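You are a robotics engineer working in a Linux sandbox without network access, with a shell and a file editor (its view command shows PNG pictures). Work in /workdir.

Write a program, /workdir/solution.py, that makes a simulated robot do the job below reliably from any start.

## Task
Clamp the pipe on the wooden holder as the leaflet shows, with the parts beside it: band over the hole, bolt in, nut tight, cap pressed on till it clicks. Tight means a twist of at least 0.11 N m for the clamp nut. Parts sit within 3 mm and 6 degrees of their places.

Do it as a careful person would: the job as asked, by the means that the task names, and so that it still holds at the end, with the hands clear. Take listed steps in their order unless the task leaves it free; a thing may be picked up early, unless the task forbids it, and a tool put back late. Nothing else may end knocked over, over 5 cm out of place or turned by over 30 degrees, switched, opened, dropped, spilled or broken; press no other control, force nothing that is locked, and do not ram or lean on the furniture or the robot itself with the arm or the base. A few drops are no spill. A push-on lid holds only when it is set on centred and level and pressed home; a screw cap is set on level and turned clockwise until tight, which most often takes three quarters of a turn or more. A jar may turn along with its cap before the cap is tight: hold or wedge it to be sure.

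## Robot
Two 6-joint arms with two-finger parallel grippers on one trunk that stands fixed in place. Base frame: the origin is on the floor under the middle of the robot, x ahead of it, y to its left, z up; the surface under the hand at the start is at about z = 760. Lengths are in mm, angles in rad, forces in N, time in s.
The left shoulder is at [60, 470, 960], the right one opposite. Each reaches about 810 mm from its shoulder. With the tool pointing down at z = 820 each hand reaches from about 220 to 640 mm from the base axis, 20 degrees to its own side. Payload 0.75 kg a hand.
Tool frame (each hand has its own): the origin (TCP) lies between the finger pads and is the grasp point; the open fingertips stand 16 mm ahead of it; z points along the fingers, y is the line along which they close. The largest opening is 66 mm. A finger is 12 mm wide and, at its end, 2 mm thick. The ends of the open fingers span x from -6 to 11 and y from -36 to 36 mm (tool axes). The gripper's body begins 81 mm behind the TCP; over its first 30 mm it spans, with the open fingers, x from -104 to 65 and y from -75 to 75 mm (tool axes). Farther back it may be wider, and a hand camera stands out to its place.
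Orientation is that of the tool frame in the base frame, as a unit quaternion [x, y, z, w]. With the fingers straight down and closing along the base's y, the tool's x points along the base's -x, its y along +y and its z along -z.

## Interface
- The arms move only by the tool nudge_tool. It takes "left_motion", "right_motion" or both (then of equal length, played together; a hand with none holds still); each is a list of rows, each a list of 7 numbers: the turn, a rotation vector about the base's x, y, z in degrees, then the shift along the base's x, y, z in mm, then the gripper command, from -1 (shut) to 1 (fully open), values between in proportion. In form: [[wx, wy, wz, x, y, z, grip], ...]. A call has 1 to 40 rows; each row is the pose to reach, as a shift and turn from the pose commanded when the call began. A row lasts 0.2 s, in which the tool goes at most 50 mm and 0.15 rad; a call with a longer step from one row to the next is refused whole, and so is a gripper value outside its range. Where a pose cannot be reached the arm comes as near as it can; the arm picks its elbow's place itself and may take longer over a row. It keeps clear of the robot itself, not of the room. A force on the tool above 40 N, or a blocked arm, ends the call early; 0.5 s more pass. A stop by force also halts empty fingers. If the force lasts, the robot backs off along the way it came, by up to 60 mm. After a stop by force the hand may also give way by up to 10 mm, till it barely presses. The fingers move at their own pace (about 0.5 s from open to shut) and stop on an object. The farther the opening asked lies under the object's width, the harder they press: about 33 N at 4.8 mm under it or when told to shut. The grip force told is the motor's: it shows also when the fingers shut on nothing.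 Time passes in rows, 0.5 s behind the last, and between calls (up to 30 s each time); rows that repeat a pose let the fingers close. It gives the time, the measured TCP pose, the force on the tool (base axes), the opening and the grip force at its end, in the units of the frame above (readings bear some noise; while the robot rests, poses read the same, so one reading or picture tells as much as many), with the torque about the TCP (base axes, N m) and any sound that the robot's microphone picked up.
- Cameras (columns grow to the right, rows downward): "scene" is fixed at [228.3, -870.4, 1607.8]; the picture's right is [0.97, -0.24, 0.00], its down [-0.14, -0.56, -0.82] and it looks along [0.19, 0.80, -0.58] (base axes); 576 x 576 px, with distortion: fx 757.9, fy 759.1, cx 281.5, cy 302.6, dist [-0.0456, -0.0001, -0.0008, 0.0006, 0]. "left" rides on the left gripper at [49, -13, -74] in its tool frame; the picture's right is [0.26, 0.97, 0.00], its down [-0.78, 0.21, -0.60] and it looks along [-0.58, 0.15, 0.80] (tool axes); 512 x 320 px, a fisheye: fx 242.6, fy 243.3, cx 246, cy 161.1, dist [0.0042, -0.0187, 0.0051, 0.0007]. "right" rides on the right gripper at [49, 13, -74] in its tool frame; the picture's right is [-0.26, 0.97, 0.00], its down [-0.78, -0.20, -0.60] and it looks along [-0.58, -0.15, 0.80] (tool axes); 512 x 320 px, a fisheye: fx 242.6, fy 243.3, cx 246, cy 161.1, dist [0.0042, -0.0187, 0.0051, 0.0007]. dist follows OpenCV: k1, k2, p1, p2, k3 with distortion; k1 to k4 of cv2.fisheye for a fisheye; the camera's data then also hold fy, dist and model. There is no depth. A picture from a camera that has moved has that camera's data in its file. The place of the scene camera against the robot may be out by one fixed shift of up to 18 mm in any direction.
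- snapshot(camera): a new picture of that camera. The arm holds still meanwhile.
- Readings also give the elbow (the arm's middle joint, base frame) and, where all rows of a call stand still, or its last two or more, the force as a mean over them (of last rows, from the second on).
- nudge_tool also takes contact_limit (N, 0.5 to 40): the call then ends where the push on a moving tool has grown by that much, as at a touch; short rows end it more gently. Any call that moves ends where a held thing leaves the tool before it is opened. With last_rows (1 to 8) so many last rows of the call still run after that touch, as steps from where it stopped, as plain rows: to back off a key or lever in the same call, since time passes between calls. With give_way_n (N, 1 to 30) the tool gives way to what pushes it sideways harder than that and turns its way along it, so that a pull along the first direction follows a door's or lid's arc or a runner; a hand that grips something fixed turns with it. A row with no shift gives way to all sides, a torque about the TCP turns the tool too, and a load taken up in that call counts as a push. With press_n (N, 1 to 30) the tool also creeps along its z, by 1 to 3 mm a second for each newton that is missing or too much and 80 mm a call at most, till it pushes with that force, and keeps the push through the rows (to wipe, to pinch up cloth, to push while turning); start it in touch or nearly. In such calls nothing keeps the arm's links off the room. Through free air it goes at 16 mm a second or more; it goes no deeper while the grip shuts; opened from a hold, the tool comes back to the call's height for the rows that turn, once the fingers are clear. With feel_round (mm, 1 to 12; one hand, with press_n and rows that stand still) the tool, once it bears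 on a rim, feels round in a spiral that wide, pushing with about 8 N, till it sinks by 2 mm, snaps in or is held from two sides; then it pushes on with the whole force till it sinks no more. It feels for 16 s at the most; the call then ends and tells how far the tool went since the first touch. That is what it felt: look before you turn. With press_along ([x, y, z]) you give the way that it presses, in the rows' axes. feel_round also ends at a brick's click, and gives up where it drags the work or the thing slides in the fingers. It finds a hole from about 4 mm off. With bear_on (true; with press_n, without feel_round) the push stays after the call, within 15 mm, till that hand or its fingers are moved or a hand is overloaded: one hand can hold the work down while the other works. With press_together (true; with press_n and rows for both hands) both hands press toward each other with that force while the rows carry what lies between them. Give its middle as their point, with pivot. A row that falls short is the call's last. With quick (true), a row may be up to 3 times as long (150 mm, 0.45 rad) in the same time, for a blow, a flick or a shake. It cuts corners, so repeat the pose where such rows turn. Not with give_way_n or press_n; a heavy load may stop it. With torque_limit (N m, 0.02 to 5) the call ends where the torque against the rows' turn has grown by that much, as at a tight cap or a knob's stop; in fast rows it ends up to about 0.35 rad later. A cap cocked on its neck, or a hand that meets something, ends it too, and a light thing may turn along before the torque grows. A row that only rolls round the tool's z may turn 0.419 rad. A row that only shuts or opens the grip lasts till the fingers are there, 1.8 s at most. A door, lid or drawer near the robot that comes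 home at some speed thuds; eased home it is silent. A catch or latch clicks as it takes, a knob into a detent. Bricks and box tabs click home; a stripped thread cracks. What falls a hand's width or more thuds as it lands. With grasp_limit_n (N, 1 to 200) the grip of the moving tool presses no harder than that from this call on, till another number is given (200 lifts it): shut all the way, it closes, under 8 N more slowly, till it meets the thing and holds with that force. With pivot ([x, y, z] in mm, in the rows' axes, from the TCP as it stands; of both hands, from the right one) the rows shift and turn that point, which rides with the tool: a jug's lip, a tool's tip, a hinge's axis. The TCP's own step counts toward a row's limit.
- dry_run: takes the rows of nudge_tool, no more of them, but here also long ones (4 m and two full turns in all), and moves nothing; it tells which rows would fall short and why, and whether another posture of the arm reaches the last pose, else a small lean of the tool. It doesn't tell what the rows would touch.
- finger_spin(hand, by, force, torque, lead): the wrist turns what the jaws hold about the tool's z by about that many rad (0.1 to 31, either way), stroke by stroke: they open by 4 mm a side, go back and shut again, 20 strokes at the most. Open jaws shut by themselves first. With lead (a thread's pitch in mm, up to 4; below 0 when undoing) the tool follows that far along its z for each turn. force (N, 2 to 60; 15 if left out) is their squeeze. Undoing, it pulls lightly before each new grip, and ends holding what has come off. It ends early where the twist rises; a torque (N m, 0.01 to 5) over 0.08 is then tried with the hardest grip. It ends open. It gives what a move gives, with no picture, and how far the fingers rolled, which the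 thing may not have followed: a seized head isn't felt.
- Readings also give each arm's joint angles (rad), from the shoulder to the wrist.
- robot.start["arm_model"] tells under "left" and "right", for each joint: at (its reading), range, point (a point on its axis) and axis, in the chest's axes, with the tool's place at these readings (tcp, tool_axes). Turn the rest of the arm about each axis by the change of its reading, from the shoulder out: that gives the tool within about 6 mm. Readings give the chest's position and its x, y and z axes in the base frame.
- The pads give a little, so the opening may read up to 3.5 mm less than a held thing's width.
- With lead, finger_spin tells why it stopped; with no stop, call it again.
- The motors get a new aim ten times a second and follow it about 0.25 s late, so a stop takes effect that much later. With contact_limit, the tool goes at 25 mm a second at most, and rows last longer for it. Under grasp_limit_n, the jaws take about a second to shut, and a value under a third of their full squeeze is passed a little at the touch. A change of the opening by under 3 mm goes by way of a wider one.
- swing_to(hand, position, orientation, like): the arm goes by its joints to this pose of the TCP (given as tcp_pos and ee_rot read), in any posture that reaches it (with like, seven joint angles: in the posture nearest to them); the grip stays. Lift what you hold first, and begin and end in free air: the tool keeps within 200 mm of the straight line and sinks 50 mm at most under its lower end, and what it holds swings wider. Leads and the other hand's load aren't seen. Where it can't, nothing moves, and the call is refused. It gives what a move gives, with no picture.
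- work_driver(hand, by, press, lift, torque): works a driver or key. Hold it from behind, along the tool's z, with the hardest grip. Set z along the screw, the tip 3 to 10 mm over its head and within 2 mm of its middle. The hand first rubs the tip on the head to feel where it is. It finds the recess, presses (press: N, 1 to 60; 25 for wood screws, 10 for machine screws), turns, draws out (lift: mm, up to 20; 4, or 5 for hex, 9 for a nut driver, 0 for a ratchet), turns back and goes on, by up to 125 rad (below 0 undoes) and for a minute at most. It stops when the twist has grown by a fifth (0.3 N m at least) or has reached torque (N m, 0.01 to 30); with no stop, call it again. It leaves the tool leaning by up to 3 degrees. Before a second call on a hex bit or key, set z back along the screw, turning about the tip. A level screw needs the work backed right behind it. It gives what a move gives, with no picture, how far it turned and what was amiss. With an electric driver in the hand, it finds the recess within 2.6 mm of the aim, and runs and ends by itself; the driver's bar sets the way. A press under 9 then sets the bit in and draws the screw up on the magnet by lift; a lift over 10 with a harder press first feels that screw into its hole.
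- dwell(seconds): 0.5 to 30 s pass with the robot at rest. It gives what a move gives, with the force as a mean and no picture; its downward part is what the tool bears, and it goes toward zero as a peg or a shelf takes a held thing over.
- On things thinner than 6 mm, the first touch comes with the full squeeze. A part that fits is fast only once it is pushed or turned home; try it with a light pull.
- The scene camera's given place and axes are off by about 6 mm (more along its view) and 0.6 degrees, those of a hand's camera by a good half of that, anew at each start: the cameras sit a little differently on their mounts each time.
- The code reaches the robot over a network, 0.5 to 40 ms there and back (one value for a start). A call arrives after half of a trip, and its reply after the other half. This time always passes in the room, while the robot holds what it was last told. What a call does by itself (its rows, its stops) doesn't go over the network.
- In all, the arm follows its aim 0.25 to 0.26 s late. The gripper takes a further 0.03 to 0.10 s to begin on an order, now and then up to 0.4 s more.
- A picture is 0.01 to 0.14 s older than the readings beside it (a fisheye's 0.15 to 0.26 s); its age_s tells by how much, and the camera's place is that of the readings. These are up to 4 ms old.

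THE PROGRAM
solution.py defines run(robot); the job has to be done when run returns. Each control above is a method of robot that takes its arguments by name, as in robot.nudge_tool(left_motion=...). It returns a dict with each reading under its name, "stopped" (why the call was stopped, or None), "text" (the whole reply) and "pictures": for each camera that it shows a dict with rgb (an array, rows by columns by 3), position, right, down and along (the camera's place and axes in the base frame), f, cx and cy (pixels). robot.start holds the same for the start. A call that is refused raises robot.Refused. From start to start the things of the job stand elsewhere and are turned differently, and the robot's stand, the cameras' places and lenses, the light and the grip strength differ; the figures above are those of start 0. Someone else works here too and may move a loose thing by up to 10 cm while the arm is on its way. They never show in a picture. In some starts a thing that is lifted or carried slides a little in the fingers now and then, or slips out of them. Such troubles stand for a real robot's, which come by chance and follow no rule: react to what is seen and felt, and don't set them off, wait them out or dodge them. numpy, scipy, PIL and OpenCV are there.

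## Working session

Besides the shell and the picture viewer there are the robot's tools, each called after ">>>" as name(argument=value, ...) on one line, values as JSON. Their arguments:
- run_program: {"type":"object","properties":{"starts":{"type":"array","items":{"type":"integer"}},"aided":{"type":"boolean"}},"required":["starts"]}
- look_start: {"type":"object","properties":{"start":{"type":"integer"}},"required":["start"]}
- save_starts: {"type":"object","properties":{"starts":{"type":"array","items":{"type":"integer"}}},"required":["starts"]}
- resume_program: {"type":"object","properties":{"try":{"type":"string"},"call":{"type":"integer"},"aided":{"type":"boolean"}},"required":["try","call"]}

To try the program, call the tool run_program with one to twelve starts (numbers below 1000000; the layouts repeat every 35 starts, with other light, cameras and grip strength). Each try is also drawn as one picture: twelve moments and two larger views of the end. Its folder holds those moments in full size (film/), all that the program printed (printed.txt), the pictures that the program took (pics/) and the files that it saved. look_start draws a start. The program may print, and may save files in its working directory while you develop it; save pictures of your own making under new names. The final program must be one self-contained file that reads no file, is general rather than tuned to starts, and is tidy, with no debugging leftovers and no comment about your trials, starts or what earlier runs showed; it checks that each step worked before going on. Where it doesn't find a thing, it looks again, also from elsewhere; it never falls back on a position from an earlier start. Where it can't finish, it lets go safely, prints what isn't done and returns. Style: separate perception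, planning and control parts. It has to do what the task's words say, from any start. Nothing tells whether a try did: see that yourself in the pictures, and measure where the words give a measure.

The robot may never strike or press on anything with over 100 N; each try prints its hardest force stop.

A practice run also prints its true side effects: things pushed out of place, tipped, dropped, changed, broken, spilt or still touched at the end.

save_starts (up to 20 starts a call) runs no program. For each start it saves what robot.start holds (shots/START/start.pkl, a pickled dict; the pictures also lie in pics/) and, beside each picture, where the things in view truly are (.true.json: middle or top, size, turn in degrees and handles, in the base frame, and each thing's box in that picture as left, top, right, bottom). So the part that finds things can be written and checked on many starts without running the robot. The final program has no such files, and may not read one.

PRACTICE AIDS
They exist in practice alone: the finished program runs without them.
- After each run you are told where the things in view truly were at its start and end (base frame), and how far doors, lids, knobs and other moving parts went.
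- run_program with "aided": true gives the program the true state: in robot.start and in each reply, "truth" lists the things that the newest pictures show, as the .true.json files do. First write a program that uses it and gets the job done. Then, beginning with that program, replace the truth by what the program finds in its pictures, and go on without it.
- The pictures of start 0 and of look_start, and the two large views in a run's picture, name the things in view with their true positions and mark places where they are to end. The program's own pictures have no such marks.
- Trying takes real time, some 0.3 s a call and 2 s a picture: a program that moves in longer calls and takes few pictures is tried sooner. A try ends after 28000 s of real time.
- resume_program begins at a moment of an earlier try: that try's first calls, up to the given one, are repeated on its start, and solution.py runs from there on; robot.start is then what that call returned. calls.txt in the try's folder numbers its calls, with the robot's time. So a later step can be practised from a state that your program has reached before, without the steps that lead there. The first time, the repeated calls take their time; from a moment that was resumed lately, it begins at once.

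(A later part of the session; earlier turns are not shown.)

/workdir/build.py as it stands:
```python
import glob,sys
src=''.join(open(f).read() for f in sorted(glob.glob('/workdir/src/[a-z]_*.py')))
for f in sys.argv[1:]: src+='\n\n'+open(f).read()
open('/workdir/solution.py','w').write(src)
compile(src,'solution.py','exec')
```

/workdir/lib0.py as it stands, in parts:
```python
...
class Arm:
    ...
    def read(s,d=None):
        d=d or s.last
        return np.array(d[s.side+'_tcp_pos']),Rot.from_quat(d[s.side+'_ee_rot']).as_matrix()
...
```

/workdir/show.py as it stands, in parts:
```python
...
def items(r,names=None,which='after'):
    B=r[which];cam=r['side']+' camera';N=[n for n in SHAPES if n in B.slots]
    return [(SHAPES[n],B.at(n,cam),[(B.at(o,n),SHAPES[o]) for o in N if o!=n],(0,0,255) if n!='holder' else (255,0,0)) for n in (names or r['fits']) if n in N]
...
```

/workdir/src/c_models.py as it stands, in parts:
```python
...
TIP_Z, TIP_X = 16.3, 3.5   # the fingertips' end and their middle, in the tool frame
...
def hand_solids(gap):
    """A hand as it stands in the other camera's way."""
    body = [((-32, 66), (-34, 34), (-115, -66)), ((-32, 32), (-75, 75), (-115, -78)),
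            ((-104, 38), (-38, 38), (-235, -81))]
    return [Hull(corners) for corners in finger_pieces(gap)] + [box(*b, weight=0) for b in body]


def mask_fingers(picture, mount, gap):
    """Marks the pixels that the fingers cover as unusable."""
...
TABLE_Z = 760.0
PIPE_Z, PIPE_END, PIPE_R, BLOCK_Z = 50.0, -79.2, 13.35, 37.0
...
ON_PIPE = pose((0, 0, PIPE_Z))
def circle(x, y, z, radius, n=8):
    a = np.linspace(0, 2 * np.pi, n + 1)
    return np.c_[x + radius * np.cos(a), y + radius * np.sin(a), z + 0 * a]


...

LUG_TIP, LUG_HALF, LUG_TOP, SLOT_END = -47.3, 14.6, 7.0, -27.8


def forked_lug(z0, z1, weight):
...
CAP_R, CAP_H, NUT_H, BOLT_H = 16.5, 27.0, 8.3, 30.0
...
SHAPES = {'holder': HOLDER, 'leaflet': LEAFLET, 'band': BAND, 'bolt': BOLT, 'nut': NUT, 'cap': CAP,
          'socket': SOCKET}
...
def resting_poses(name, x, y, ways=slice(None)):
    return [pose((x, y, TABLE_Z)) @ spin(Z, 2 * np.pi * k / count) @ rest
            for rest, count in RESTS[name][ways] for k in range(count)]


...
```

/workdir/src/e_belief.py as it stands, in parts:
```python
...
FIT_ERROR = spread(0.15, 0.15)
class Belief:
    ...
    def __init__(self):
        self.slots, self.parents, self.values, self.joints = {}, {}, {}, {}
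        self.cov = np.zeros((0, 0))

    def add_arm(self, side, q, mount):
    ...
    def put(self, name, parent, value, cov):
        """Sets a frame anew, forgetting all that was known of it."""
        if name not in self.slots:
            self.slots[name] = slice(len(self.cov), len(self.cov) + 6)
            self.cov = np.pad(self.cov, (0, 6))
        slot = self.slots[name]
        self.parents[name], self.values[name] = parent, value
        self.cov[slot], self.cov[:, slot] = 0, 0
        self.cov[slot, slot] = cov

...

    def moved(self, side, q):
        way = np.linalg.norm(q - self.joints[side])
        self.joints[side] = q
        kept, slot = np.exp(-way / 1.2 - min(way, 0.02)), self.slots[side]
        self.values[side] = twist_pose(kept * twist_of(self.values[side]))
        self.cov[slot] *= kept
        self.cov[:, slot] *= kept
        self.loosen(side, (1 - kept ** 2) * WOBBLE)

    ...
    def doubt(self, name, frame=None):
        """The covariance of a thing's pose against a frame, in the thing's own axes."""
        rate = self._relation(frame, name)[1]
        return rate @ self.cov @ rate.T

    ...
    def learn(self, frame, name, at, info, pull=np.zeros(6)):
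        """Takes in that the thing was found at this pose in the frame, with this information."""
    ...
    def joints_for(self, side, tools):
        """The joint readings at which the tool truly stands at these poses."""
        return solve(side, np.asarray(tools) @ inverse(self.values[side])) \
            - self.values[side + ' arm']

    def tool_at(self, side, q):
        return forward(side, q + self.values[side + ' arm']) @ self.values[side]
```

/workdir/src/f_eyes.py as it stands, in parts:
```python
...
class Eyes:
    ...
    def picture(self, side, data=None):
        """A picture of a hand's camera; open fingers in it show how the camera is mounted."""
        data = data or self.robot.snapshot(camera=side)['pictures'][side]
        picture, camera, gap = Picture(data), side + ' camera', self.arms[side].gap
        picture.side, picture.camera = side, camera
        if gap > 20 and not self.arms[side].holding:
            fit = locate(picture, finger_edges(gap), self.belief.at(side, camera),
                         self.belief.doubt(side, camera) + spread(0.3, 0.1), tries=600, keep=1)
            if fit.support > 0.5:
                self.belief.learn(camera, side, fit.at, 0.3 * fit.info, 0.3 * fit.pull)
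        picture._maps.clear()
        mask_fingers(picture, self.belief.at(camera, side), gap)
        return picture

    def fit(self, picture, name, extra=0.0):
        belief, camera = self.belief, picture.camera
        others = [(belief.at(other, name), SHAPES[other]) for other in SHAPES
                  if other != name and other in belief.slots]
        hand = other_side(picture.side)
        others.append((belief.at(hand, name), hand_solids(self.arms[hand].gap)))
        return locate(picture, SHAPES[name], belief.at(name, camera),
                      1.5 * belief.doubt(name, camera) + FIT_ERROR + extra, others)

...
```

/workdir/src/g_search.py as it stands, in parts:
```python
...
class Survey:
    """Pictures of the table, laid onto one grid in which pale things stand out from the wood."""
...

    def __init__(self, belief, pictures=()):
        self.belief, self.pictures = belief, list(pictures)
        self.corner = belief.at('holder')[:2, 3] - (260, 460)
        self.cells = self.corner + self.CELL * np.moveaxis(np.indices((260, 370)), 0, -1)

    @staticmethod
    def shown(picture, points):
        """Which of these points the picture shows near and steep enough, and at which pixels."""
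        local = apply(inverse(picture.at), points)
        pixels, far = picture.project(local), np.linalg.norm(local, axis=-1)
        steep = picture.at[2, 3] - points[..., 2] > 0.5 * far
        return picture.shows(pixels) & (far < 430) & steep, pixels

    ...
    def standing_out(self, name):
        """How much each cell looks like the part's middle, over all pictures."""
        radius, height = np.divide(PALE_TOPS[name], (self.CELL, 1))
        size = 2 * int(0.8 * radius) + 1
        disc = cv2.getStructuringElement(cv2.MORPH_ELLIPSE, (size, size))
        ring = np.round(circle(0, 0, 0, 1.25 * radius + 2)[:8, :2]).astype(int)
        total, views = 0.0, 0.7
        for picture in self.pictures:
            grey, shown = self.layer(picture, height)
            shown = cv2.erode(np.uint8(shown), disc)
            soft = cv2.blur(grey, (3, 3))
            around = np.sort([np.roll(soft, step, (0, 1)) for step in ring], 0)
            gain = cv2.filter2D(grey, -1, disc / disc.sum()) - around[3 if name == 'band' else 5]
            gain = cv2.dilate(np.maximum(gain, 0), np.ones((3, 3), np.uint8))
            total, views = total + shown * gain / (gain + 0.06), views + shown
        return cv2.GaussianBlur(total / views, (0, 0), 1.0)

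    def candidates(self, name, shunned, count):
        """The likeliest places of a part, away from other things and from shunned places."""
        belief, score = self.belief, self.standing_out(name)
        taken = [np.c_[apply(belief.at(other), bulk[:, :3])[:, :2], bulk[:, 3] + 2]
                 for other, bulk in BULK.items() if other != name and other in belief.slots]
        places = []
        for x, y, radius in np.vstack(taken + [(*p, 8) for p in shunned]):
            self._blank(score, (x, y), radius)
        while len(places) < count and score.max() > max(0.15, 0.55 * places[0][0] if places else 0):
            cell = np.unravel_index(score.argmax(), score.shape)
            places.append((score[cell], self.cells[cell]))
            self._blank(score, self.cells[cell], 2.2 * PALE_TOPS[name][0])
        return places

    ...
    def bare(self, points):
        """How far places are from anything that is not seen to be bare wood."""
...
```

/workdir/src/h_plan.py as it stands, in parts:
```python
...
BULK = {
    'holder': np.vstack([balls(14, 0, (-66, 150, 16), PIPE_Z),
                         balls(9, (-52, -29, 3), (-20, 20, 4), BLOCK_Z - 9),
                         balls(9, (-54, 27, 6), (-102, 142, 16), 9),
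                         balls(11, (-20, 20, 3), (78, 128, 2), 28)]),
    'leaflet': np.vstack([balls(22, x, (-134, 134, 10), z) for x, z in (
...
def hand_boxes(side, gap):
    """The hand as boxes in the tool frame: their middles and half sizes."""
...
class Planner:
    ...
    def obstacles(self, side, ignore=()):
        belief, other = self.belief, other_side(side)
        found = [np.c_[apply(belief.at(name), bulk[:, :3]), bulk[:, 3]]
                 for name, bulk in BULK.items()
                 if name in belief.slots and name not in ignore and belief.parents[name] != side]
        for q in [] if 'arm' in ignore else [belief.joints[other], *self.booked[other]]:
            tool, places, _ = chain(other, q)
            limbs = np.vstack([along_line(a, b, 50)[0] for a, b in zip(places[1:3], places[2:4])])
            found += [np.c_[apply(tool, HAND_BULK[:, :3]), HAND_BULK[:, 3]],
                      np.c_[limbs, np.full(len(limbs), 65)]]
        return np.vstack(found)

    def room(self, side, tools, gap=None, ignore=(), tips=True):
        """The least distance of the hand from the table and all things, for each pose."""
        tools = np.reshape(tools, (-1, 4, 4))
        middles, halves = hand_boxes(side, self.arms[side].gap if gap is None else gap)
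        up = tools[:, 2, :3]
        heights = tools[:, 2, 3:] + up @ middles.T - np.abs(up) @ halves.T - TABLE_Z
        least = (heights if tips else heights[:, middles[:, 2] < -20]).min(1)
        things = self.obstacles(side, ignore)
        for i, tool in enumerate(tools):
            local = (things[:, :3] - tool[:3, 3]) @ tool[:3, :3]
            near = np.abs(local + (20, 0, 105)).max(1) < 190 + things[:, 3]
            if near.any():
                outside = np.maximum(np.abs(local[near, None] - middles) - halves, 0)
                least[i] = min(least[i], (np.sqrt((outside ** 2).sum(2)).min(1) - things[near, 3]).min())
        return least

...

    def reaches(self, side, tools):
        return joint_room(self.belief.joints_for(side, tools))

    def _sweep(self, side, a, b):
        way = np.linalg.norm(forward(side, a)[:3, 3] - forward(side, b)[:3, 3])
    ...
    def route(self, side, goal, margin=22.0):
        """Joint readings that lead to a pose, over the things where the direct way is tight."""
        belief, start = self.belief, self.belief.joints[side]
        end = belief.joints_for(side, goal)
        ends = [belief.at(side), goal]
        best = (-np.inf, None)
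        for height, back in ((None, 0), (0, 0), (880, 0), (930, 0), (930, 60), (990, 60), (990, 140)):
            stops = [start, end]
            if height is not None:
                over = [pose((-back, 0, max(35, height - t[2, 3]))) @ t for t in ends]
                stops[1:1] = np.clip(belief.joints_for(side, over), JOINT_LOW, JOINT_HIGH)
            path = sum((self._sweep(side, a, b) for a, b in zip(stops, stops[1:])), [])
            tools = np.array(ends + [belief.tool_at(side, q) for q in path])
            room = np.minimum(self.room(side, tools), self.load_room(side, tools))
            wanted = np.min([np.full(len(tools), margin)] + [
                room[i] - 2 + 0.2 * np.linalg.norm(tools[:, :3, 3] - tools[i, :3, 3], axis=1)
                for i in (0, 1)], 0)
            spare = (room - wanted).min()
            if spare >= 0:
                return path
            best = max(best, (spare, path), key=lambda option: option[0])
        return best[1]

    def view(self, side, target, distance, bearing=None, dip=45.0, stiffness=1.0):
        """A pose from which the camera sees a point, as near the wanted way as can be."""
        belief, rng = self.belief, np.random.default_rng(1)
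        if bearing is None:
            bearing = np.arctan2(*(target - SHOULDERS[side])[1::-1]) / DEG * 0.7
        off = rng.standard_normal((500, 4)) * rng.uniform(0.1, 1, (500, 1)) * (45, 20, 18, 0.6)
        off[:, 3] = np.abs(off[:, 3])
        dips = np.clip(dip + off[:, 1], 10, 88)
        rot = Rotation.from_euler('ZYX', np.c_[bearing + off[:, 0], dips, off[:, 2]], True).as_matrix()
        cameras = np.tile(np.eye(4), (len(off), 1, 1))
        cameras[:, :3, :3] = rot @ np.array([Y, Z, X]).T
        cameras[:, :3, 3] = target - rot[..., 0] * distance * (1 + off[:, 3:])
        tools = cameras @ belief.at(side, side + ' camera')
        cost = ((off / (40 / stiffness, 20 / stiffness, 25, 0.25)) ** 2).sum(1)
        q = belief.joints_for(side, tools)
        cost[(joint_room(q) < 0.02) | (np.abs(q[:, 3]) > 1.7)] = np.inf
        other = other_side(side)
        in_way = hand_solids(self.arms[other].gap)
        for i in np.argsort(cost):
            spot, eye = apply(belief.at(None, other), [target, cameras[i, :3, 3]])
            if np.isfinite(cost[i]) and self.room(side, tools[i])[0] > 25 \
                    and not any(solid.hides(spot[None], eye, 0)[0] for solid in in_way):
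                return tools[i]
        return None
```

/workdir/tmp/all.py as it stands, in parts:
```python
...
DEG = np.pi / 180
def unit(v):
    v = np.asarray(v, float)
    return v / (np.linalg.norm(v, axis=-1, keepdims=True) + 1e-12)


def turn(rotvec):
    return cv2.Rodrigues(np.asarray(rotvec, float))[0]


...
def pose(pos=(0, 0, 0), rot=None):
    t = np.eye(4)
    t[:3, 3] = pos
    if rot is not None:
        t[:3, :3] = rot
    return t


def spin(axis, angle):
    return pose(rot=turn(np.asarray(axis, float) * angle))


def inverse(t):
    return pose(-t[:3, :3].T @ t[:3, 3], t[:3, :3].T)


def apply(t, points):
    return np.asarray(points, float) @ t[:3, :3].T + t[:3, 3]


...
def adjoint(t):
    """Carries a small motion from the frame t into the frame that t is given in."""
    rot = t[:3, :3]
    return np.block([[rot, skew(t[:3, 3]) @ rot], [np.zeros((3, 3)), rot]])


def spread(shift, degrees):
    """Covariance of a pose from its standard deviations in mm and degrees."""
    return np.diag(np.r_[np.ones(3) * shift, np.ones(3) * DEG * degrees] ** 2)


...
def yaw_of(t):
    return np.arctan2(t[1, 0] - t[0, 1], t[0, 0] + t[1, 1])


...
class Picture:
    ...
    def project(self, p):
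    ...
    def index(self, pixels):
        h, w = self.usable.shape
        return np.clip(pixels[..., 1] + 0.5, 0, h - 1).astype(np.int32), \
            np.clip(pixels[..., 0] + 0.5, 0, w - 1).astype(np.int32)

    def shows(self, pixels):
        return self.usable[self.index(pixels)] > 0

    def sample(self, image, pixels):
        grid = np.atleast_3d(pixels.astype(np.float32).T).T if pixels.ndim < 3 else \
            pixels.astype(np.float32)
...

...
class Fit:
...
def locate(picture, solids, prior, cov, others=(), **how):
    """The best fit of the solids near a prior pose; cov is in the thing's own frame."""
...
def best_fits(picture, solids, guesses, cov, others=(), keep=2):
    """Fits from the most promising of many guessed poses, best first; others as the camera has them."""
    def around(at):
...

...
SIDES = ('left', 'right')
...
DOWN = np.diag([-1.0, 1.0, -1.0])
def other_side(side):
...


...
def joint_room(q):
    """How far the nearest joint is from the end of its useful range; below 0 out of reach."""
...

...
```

```bash
cd /workdir; cp -r src tmp/src_017
./py - <<'E'
s=open('src/e_belief.py').read()
s=s.replace('''    def moved(self, side, q):''','''    def drop(self, name):
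        """Nothing is known of this thing's place any more."""
        self.slots.pop(name, None)

    def reframe(self, name, change):
        """Moves a thing's own frame within the thing."""
        rate, slot = np.eye(len(self.cov)), self.slots[name]
        rate[slot, slot] = adjoint(inverse(change))
        self.cov = rate @ self.cov @ rate.T
        self.values[name] = self.values[name] @ change

    def moved(self, side, q):''')
s=s.replace('''        """Sets a frame anew, forgetting all that was known of it."""
        if name not in self.slots:
            self.slots[name] = slice(len(self.cov), len(self.cov) + 6)
            self.cov = np.pad(self.cov, (0, 6))
        slot = self.slots[name]
''','''        """Sets a frame anew, forgetting all that was known of it."""
        if name not in self.slots:
            self.slots[name] = slice(len(self.cov), len(self.cov) + 6)
            self.cov = np.pad(self.cov, (0, 6))
        slot = self.slots[name]
        self.known.add(name)
''')
s=s.replace("self.slots.pop(name, None)","self.known.discard(name)")
s=s.replace("        self.cov = np.zeros((0, 0))\n","        self.cov, self.known = np.zeros((0, 0)), set()\n")
open('src/e_belief.py','w').write(s)
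for f in('src/g_search.py','src/h_plan.py','src/f_eyes.py'):
    s=open(f).read().replace('in belief.slots','in belief.known');open(f,'w').write(s)

s=open('src/f_eyes.py').read()
a=s.index('    def fit(self')
s=s[:a]+'''    def in_the_way(self, picture, name):
        """(pose, solids) of all that may hide a thing, in the camera's frame."""
        belief, hand = self.belief, other_side(picture.side)
        return [(belief.at(other, picture.camera), solids) for other, solids in
                [*SHAPES.items(), (hand, hand_solids(self.arms[hand].gap))]
                if other != name and other in belief.known]

    def fit(self, picture, name):
        at = self.belief.at(name, picture.camera)
        return locate(picture, SHAPES[name], at, 1.5 * self.belief.doubt(name, picture.camera) + FIT_ERROR,
                      [(inverse(at) @ place, solids) for place, solids in self.in_the_way(picture, name)],
                      tries=1000, keep=2)

    def see(self, picture, name, least=0.25):
        """Looks for a thing where it is believed to be; tells whether it was there."""
        fit = self.fit(picture, name)
        seen = fit.support > least and fit.count >= 20
        if seen:
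            self.belief.learn(picture.camera, name, fit.at, fit.info, fit.pull)
        return seen

    def look(self, side, *names, least=0.25):
        """Takes a picture and tells which of the things it shows where they should be."""
        picture = self.picture(side)
        return [name for name in names if self.see(picture, name, least)]

    def discover(self, picture, name, guesses, cov, least):
        """The pose of a large thing near one of many guesses, or None; all in the base frame."""
        camera = self.belief.at(picture.camera)
        guesses = [at for at in inverse(camera) @ guesses
                   if picture.shows(picture.project(apply(at, BULK[name][:, :3]))).mean() > 0.2]
        fits = best_fits(picture, SHAPES[name], guesses, cov, self.in_the_way(picture, name), 3)
        return camera @ fits[0].at if fits and fits[0].support > least and fits[0].count > 45 else None

    def stand(self, picture, name, at, cov):
        """Takes in a thing that was newly found standing at a pose."""
        self.belief.put(name, None, at, cov)
        self.see(picture, name)

    def find_holder(self, picture):
        guesses = [pose((x, y, TABLE_Z)) for x in range(420, 601, 60) for y in range(-60, 321, 60)]
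        at = self.discover(picture, 'holder', guesses, spread((22, 22, 6), (2, 2, 5)), 0.36)
        if at is not None:
            self.stand(picture, 'holder', upright(at), spread((100, 100, 0.3), (0.01, 0.01, 10)))

    def find_leaflet(self, picture):
        guesses = [self.belief.at('holder') @ pose((x, y, 0)) @ spin(Z, yaw * DEG)
                   for x in (130, 180) for y in range(-80, 161, 60) for yaw in (-16, 0, 16)]
        at = self.discover(picture, 'leaflet', guesses, spread((16, 20, 3), (1, 1, 5)), 0.38)
        if at is not None:
            self.stand(picture, 'leaflet', upright(at), spread((15, 15, 0.3), (0.1, 0.1, 3)))

    def band_on_pipe(self, y, roll, doubt_y, doubt_roll):
        """The band hangs on the pipe, along which it slides and round which it rolls."""
        self.belief.put('band', 'holder', pose((0, y, BAND_Z)) @ spin(Y, roll * DEG),
                        spread((0.15, doubt_y, 0.15), (0.2, doubt_roll, 0.3)))

    def find_band_on_pipe(self, picture):
        guesses = [self.belief.at('holder') @ pose((0, y, BAND_Z)) @ spin(Y, roll * DEG)
                   for y in range(-84, 33, 12) for roll in (DROOP, -32)]
        at = self.discover(picture, 'band', guesses, spread((1, 5, 1), (0.7, 4, 0.7)), 0.29)
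        if at is None:
            return False
        at = self.belief.at(None, 'holder') @ at
        self.band_on_pipe(at[1, 3], roll_of(at), 2, 2)
        return self.see(picture, 'band')


def upright(at):
    return pose((*at[:2, 3], TABLE_Z), turn(Z * yaw_of(at)))


def roll_of(band):
    """By how many degrees the band's lugs are raised."""
    return np.arctan2(band[0, 2], band[2, 2]) / DEG


NECK_TURNS = np.arange(-45, 45, 2.0) * DEG


def neck_scores(picture, at):
    """How well each turn of the square neck suits the outline seen on the bolt's head."""
    eye = inverse(at)[:3, 3]
    step = 1.2 * np.linalg.norm(eye) / picture.focal[0]
    shifts = np.array([(x, y, 5) for x in np.linspace(-0.6, 0.6, 5) for y in np.linspace(-0.6, 0.6, 5)])
    scores = []
    for angle in NECK_TURNS:
        faces = circle(0, 0, 0, 1, 4)[:4] @ turn(Z * angle).T
        faces = faces[faces @ unit(eye) > -0.1]
        normals = np.repeat(faces, 9, 0)
        along = np.tile(np.linspace(-4.3, 4.3, 9), len(faces))[:, None]
        points = shifts[:, None] + 4.8 * normals + along * np.cross(Z, normals)
        outer, inner = (picture.sample(picture.features, picture.project(apply(at, points + s * normals)))
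                        for s in (step, -step))
        change = np.maximum(0.3 * np.linalg.norm(outer - inner, axis=-1) + (outer - inner)[..., 1], 0)
        scores.append(((change / (change + 0.08)).mean(1) - 0.1 * (shifts[:, :2] ** 2).sum(1)).max())
    return np.array(scores)
'''
s=s.replace('''        mask_fingers(picture, self.belief.at(camera, side), gap)
''','''        mask_fingers(picture, self.belief.at(camera, side), gap)
        picture.joints = self.belief.joints[side]
''')
open('src/f_eyes.py','w').write(s)

s=open('src/c_models.py').read()
s=s.replace('''LUG_TIP, LUG_HALF, LUG_TOP, SLOT_END = -47.3, 14.6, 7.0, -27.8
''','''LUG_TIP, LUG_HALF, LUG_TOP, SLOT_END = -47.3, 14.6, 7.0, -27.8
BAND_Z, DROOP = 49.3, -5.4   # how the loose band hangs: its height, and its lugs' fall in degrees
''')
open('src/c_models.py','w').write(s)

s=open('src/g_search.py').read()
s=s.replace('''    def __init__(self, belief, pictures=()):
        self.belief, self.pictures = belief, list(pictures)
        self.corner = belief.at('holder')[:2, 3] - (260, 460)
        self.cells = self.corner + self.CELL * np.moveaxis(np.indices((260, 370)), 0, -1)
''','''    def __init__(self, belief, middle, reach):
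        self.belief, self.pictures = belief, []
        self.corner = np.subtract(middle[:2], reach)
        count = np.int32(np.multiply(reach, (2, 2)) / self.CELL)
        self.cells = self.corner + self.CELL * np.moveaxis(np.indices(count), 0, -1)

    def add(self, *pictures):
        """Adds pictures, and places all of them by what is now known of the arms."""
        self.pictures += pictures
        for picture in self.pictures:
            picture.at = self.belief.tool_at(picture.side, picture.joints) \\
                @ self.belief.at(picture.camera, picture.side)

    def views_of(self, points):
        return sum((self.shown(picture, points, 340)[0] for picture in self.pictures), np.zeros(len(points)))
''')
s=s.replace("def shown(picture, points):","def shown(picture, points, within=400):").replace("(far < 430)","(far < within)")
s=s.replace('''            gain = cv2.filter2D(grey, -1, disc / disc.sum()) - around[3 if name == 'band' else 5]
''','''            inside = np.minimum(cv2.filter2D(grey, -1, disc / disc.sum()), 0.09)
            gain = inside - around[3 if name == 'band' else 5]
''')
s=s.replace("bulk[:, 3] + 2]","bulk[:, 3]]")
open('src/g_search.py','w').write(s)

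s=open('src/h_plan.py').read()
a=s.index('    def room(self');b=s.index('        things = self.obstacles(side, ignore)')
s=s[:a]+'''    def height(self, side, tools, gap):
        """How far the hand is over the table; the fingertips are allowed close to it."""
        middles, halves = hand_boxes(side, gap)
        up = tools[..., 2, :3]
        heights = tools[..., 2, 3:] + up @ middles.T - np.abs(up) @ halves.T - TABLE_Z
        return np.where(middles[:, 2] < -20, heights, 3.5 * heights + 9).min(-1)

    def room(self, side, tools, gap=None, ignore=()):
        """The least distance of the hand from the table and all things, for each pose."""
        tools, gap = np.reshape(tools, (-1, 4, 4)), self.arms[side].gap if gap is None else gap
        middles, halves = hand_boxes(side, gap)
        least = self.height(side, tools, gap)
'''+s[b:]
s=s.replace('''            spare = (room - wanted).min()
''','''            tips = (tools @ (0, 0, TIP_Z, 1))[:, :3]
            floor = np.min([np.full(len(tools), TABLE_Z + 85)] + [
                tips[i, 2] - 12 + 0.6 * np.linalg.norm(tips[:, :2] - tips[i, :2], axis=1) for i in (0, 1)], 0)
            spare = min((room - wanted).min(), 0.3 * (tips[:, 2] - floor).min())
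''')
s=s.replace("bearing=None, dip=45.0, stiffness=1.0):","bearing=None, dip=45.0, stiffness=1.0, over=0.0):")
s=s.replace("cost[(joint_room(q) < 0.02) | (np.abs(q[:, 3]) > 1.7)] = np.inf","cost[(joint_room(q) < 0.02) | (np.abs(q[:, 3]) > 1.7) | (tools[:, 2, 3] < TABLE_Z + over)] = np.inf")
s=s.replace("        for i in np.argsort(cost):","        for i in np.argsort(cost)[:np.isfinite(cost).sum()]:").replace("if np.isfinite(cost[i]) and self.room","if self.room")
s=s.replace('''    def reaches(self, side, tools):
        return joint_room(self.belief.joints_for(side, tools))

''','')
open('src/h_plan.py','w').write(s)
E
cat > src/i_grasp.py <<'E'

# ======================================================================================
# Planning: how each part is held, and which arm does the work
# ======================================================================================

BOLT_X = SLOT_END - 5.2            # the bolt's axis when it is home in the slots
BOLT_Z = BLOCK_Z + 1               # where its head stands on the block
NUT_SEAT = PIPE_Z + LUG_TOP
BAND_OFF = PIPE_END - 38           # the band's middle when it just meets the pipe
CAP_HOME = PIPE_END + 19           # the cap's rim when it is pressed home
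DETOUR = 3.0                       # what setting a part down on the way is held to cost


class Grasp:
    """The tool's pose in a part's frame, given by the point of the pads that meets a spot."""

    def __init__(self, spot, rot, pad, width, cost, works=True):
        self.at, self.cost, self.works = pose(spot - rot @ pad, rot), cost, works
        self.width, self.opening = width, width + 14


def band_grasps():
    for end, lean, roll, flip in itertools.product((-1, 1), (0, 12, 24, 34), (-11, -3, 6), (-1, 1)):
        rot = turn(-Y * roll * DEG) @ turn(-X * end * lean * DEG) @ turn(Z * flip * np.pi / 2) @ DOWN
        yield Grasp(Y * end * 23, rot, (1.5, 0, 10.5), 31.5,
                    ((lean - 20) / 25) ** 2 + ((roll + 8) / 16) ** 2 + 0.5 * (flip != end))
    for lean in (20, 32, 42):
        yield Grasp(X * -23, turn(-Y * lean * DEG) @ DOWN, (2, 0, 11), 29.2, 6, works=False)


def bolt_grasps():
    for yaw, lean in itertools.product((0, 22, 45, 68), (0, 7, 14)):
        rot = turn(Z * yaw * DEG) @ turn(-Y * lean * DEG) @ DOWN
        yield Grasp(Z * (22 + lean / 12), rot, (2.5, 0, TIP_Z), 8.7, (lean / 9) ** 2 + 0.3 * (yaw > 0))


def nut_grasps():
    for lean in (0, 4, 8, 12, 22, 32):
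        yield Grasp(Z * 5, turn(-Y * lean * DEG) @ DOWN, (0.3 + lean / 12, 0, TIP_Z - 3.2), 15.0,
                    (lean / 5) ** 2 if lean < 20 else 4, works=lean < 20)


def cap_grasps():
    for lean in (-140, -105, -90, -70, -50, -40, -30, -22, 0, 22, 30, 38, 50, 70, 90, 105):
        yield Grasp(Z * (17 if abs(lean) < 60 else 15), turn(Y * lean * DEG) @ DOWN, (1.5, 0, 8), 33.0,
                    min(((abs(lean) - 25) / 20) ** 2, 2.5), works=abs(lean) < 120)


def turns(count):
    return np.array([spin(Z, 2 * np.pi * k / count) for k in range(count)])


GRASPS = {'band': list(band_grasps()), 'bolt': list(bolt_grasps()), 'nut': list(nut_grasps()),
          'cap': list(cap_grasps())}
ALIKE = {'band': turns(1), 'bolt': turns(4), 'nut': turns(6), 'cap': turns(24)}
ALIKE_AT_WORK = dict(ALIKE, nut=turns(24))
CAP_ON_PIPE = ON_PIPE @ spin(X, np.pi / 2)
WORK = {   # where each part goes on the holder, from the start of its way to its place
    'band': [pose((0, y, PIPE_Z)) for y in (BAND_OFF - 12, -60, 0)],
    'bolt': [pose(p) for p in ((-64, -40, 45), (-45, -40, 41), (-40, 28, 42), (BOLT_X, 0, BOLT_Z))],
    'nut': [pose((BOLT_X, 0, z)) for z in (BOLT_Z + BOLT_H + 8, NUT_SEAT)],
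    'cap': [pose((0, y, 0)) @ CAP_ON_PIPE for y in (PIPE_END - 12, CAP_HOME)],
}


class Chooser:
    """Chooses arms, grasps, and places on the table where a part can be taken anew."""

    def __init__(self, belief, planner):
        self.belief, self.planner = belief, planner
        self.bare = None   # tells how far places are from anything but bare table

    def strain(self, side, tools):
        """How awkward poses are for an arm: stretched, twisted, or out of reach."""
        q = self.belief.joints_for(side, tools)
        cost = (np.maximum(0, 1.0 - q[..., 2]) / 0.3) ** 2 + (q[..., 3] / 1.2) ** 2 \
            + ((q[..., 5] - 0.5 * q[..., 0]) / 2.2) ** 2 + (np.maximum(0, 0.5 - q[..., 4]) / 0.2) ** 2
        return np.where(joint_room(q) < 0, np.inf, cost)

    def best_turn(self, side, name, grasp, places, alike, ignore):
        """The (cost, turn) of the part that suits the arm best at all of these places."""
        tools = np.asarray(places)[None] @ alike[:, None] @ grasp.at
        costs = self.strain(side, tools).max(1)
        costs[self.planner.height(side, tools, grasp.opening).min(1) < 1.5] = np.inf
        best = (np.inf, None)
        for i in np.argsort(costs):
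            if costs[i] >= best[0]:
                break
            room = self.planner.room(side, tools[i], grasp.opening, (name, 'arm', *ignore)).min()
            if room > 1.0:
                best = min(best, (costs[i] + (max(0, 14 - room) / 7) ** 2, alike[i]), key=lambda b: b[0])
        return best

    def at_work(self, side, name, grasp):
        if not grasp.works:
            return np.inf, None
        ignore = ('band', 'bolt', 'holder') if name in ('bolt', 'nut') else ()
        return self.best_turn(side, name, grasp, self.belief.at('holder') @ WORK[name],
                              ALIKE_AT_WORK[name], ignore)

    def at_rest(self, side, name, grasp, at):
        return self.best_turn(side, name, grasp, [at, pose(30 * Z) @ at], ALIKE[name], ())

    def free_spots(self, name):
        """Places on bare table with room all round, and what their crowding costs."""
        holder = self.belief.at('holder')[:3, 3]
        spots = holder + [(x, y, 0) for x in range(-180, 121, 30) for y in range(-360, 151, 30)]
        things = self.planner.obstacles('left', (name, 'arm'))
        things = things[things[:, 2] < TABLE_Z + 70]
        size = np.linalg.norm(BULK[name][:, :2], axis=1).max() + 8
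        room = (np.linalg.norm(spots[:, None, :2] - things[:, :2], axis=2) - things[:, 3]).min(1) - size
        free = (room > 20) & (self.bare(spots[:, :2]) > size)
        return spots[free, :2], (np.maximum(0, 60 - room[free]) / 25) ** 2

    def rough_costs(self, side, name, grasp, spots):
        """The strain of a hold for each resting pose on each spot, whatever may be near."""
        tools = np.array(resting_poses(name, 0, 0))[:, None] @ ALIKE[name] @ grasp.at
        costs = np.full((len(tools), len(spots)), np.inf)
        for way, alike in np.argwhere(self.planner.height(side, tools, grasp.opening) > 1.5):
            placed = np.tile(tools[way, alike], (len(spots), 1, 1))
            placed[:, :2, 3] += spots
            costs[way] = np.minimum(costs[way], self.strain(side, placed))
        return costs.T.ravel()

    def plan(self, name, direct=False):
        """(side, grasp, turn, stop); stop is a pose to set the part down at first, or None."""
        holds = [(side, name, grasp) for side in SIDES for grasp in GRASPS[name]]
        takes = [self.at_rest(*hold, self.belief.at(name)) for hold in holds]
        own = np.array([hold[2].cost for hold in holds])
        first = np.array([cost for cost, _ in takes]) + 0.3 * own
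        last = np.array([self.at_work(*hold)[0] for hold in holds]) + 0.7 * own
        best, stop = (first + last).argmin(), None
        total = first[best] + last[best]
        if not direct and not total < first.min() + last.min() + DETOUR:
            total, best, stop = self.detour(holds, first, last, own)
        if np.isfinite(total):
            return holds[best][0], holds[best][2], takes[best][1], stop

    def detour(self, holds, first, last, own):
        """The cheapest chain of holds with up to two stops; its links are checked as needed."""
        name = holds[0][1]
        spots, crowding = self.free_spots(name)
        poses = [at for spot in spots for at in resting_poses(name, *spot)]
        if not poses:
            return (first + last).min(), (first + last).argmin(), None
        costs = np.array([self.rough_costs(*hold, spots) for hold in holds])
        extra, checked = DETOUR + np.repeat(crowding, len(poses) // len(spots)), {}
        for _ in range(200):
            to_go, chains = last, [[] for _ in holds]
            for _ in range(2):
                taking = costs + (to_go + 0.3 * own)[:, None]
                taker = taking.argmin(0)
                laying = 0.6 * costs + taking.min(0) + extra
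                chains = [[(hold, at), (taker[at], at)] + chains[taker[at]]
                          if laying[hold, at] < to_go[hold] else chains[hold]
                          for hold, at in enumerate(laying.argmin(1))]
                to_go = np.minimum(to_go, laying.min(1))
            best = (first + to_go).argmin()
            unchecked = [link for link in chains[best] if link not in checked]
            if not unchecked:
                links = chains[best][:1]
                return first[best] + to_go[best], best, next((poses[k[1]] @ checked[k] for k in links), None)
            for hold, at in unchecked:
                costs[hold, at], checked[hold, at] = self.at_rest(*holds[hold], poses[at])
        return (first + last).min(), (first + last).argmin(), None
E
cat tmp/g1.py
```

```text
import sys;sys.path.insert(0,'/workdir')
from dev import *
class R0: pass
H=json.load(open('/workdir/holder_true.json'))
NAMES={'band':'steel band clamp','bolt':'short carriage bolt','nut':'clamp nut','cap':'white end cap','socket':'tall socket'}
def world(s):
    r=R0();r.start=pickle.load(open(f'/workdir/shots/{s}/start.pkl','rb'))
    B=Belief();A={k:Arm(r,B,k) for k in SIDES};P=Planner(B,A);C=Chooser(B,P)
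    T={t['name']:t for c in('scene','left','right') for t in json.load(open(f'/workdir/shots/{s}/pics/000_{c}.true.json'))['things']}
    B.put('holder',None,pose((*H[s][:2],TABLE_Z)),np.eye(6))
    for n,w in NAMES.items():
        t=T[w];at=on_table(n,*t['centre'][:2],(t['yaw']+90*(n=='band'))*DEG)
        if n=='band': at[:2,3]+=16*at[:2,0]
        B.put(n,None,at,np.eye(6))
    return B,A,P,C
if __name__=='__main__':
  for s in (sys.argv[1:] or H):
    B,A,P,C=world(s);o='%2s %s'%(s,np.round(H[s][:2]));t0=time.time()
    for n in('band','bolt','nut','cap'):
        o+=' |'
        for k in range(3):
            p=C.plan(n)
            if p is None: o+=' NONE';break
            side,g,al,stop=p;tool=B.at(n)@al@g.at
            o+=' %s%d q%.2f'%(side[0],GRASPS[n].index(g),solve(side,tool)[2])
            if stop is None:
                c,al=C.at_work(side,n,g.at,g.opening);o+=' w%.2f c%.1f'%(solve(side,B.at('holder')@WORK[n]@al@g.at)[:,2].min(),c)
                B.put(n,None,B.at('holder')@WORK[n][-1],np.eye(6));break
            o+=' >%s'%stop[:2,3].round().astype(int);B.put(n,None,stop,np.eye(6))
    print(o,'%.0fs'%(time.time()-t0),flush=True)
```

```bash
cd /workdir && wc -l src/*.py hooks.py x7.py build.py && ls tmp runs | head -100
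```

```text
  102 src/a_geometry.py
  390 src/b_fit.py
  148 src/c_models.py
   61 src/d_kinematics.py
  112 src/e_belief.py
  124 src/f_eyes.py
  124 src/g_search.py
  150 src/h_plan.py
  165 src/i_grasp.py
  153 src/k_control.py
  116 src/m_handling.py
   83 hooks.py
  134 x7.py
    5 build.py
 1867 total
runs:
003_start0
004_start0
005_start0
006_start0
006_start1
006_start10
006_start11
006_start2
006_start3
006_start4
006_start5
006_start6
006_start7
006_start8
006_start9
007_start18
007_start30
007_start4
007_start5
007_start8
008_start0
009_start15
010_start12
010_start15
010_start19
010_start31
010_start5
011_start31
012_start15
012_start19
012_start31
012_start5
012_start7
013_start33
013_start5
013_start6
014_start33
014_start5
014_start6
015_start15
015_start19
015_start31
015_start33
015_start5
015_start6
016_start32
016_start33
016_start34
016_start6
016_start9
017_start32
017_start33
017_start6

tmp:
a.png
all.py
b.png
b1.py
b2.py
b3.py
ba.pkl
ba.py
c1.py
c2.py
e1.py
f.py
f2.py
f3.pkl
f3.py
g1.py
h1.pkl
h1.py
h2.pkl
h2.py
h3.pkl
h3.py
k1.pkl
k1.py
k10.py
k11.pkl
k11.py
k12.py
k13.py
k2.py
k3.py
k4.py
k5.py
k6.py
k7.py
k8.py
k9.py
m0.png
m1.png
m2.png
p1.py
p2.py
p3.py
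p4.py
```

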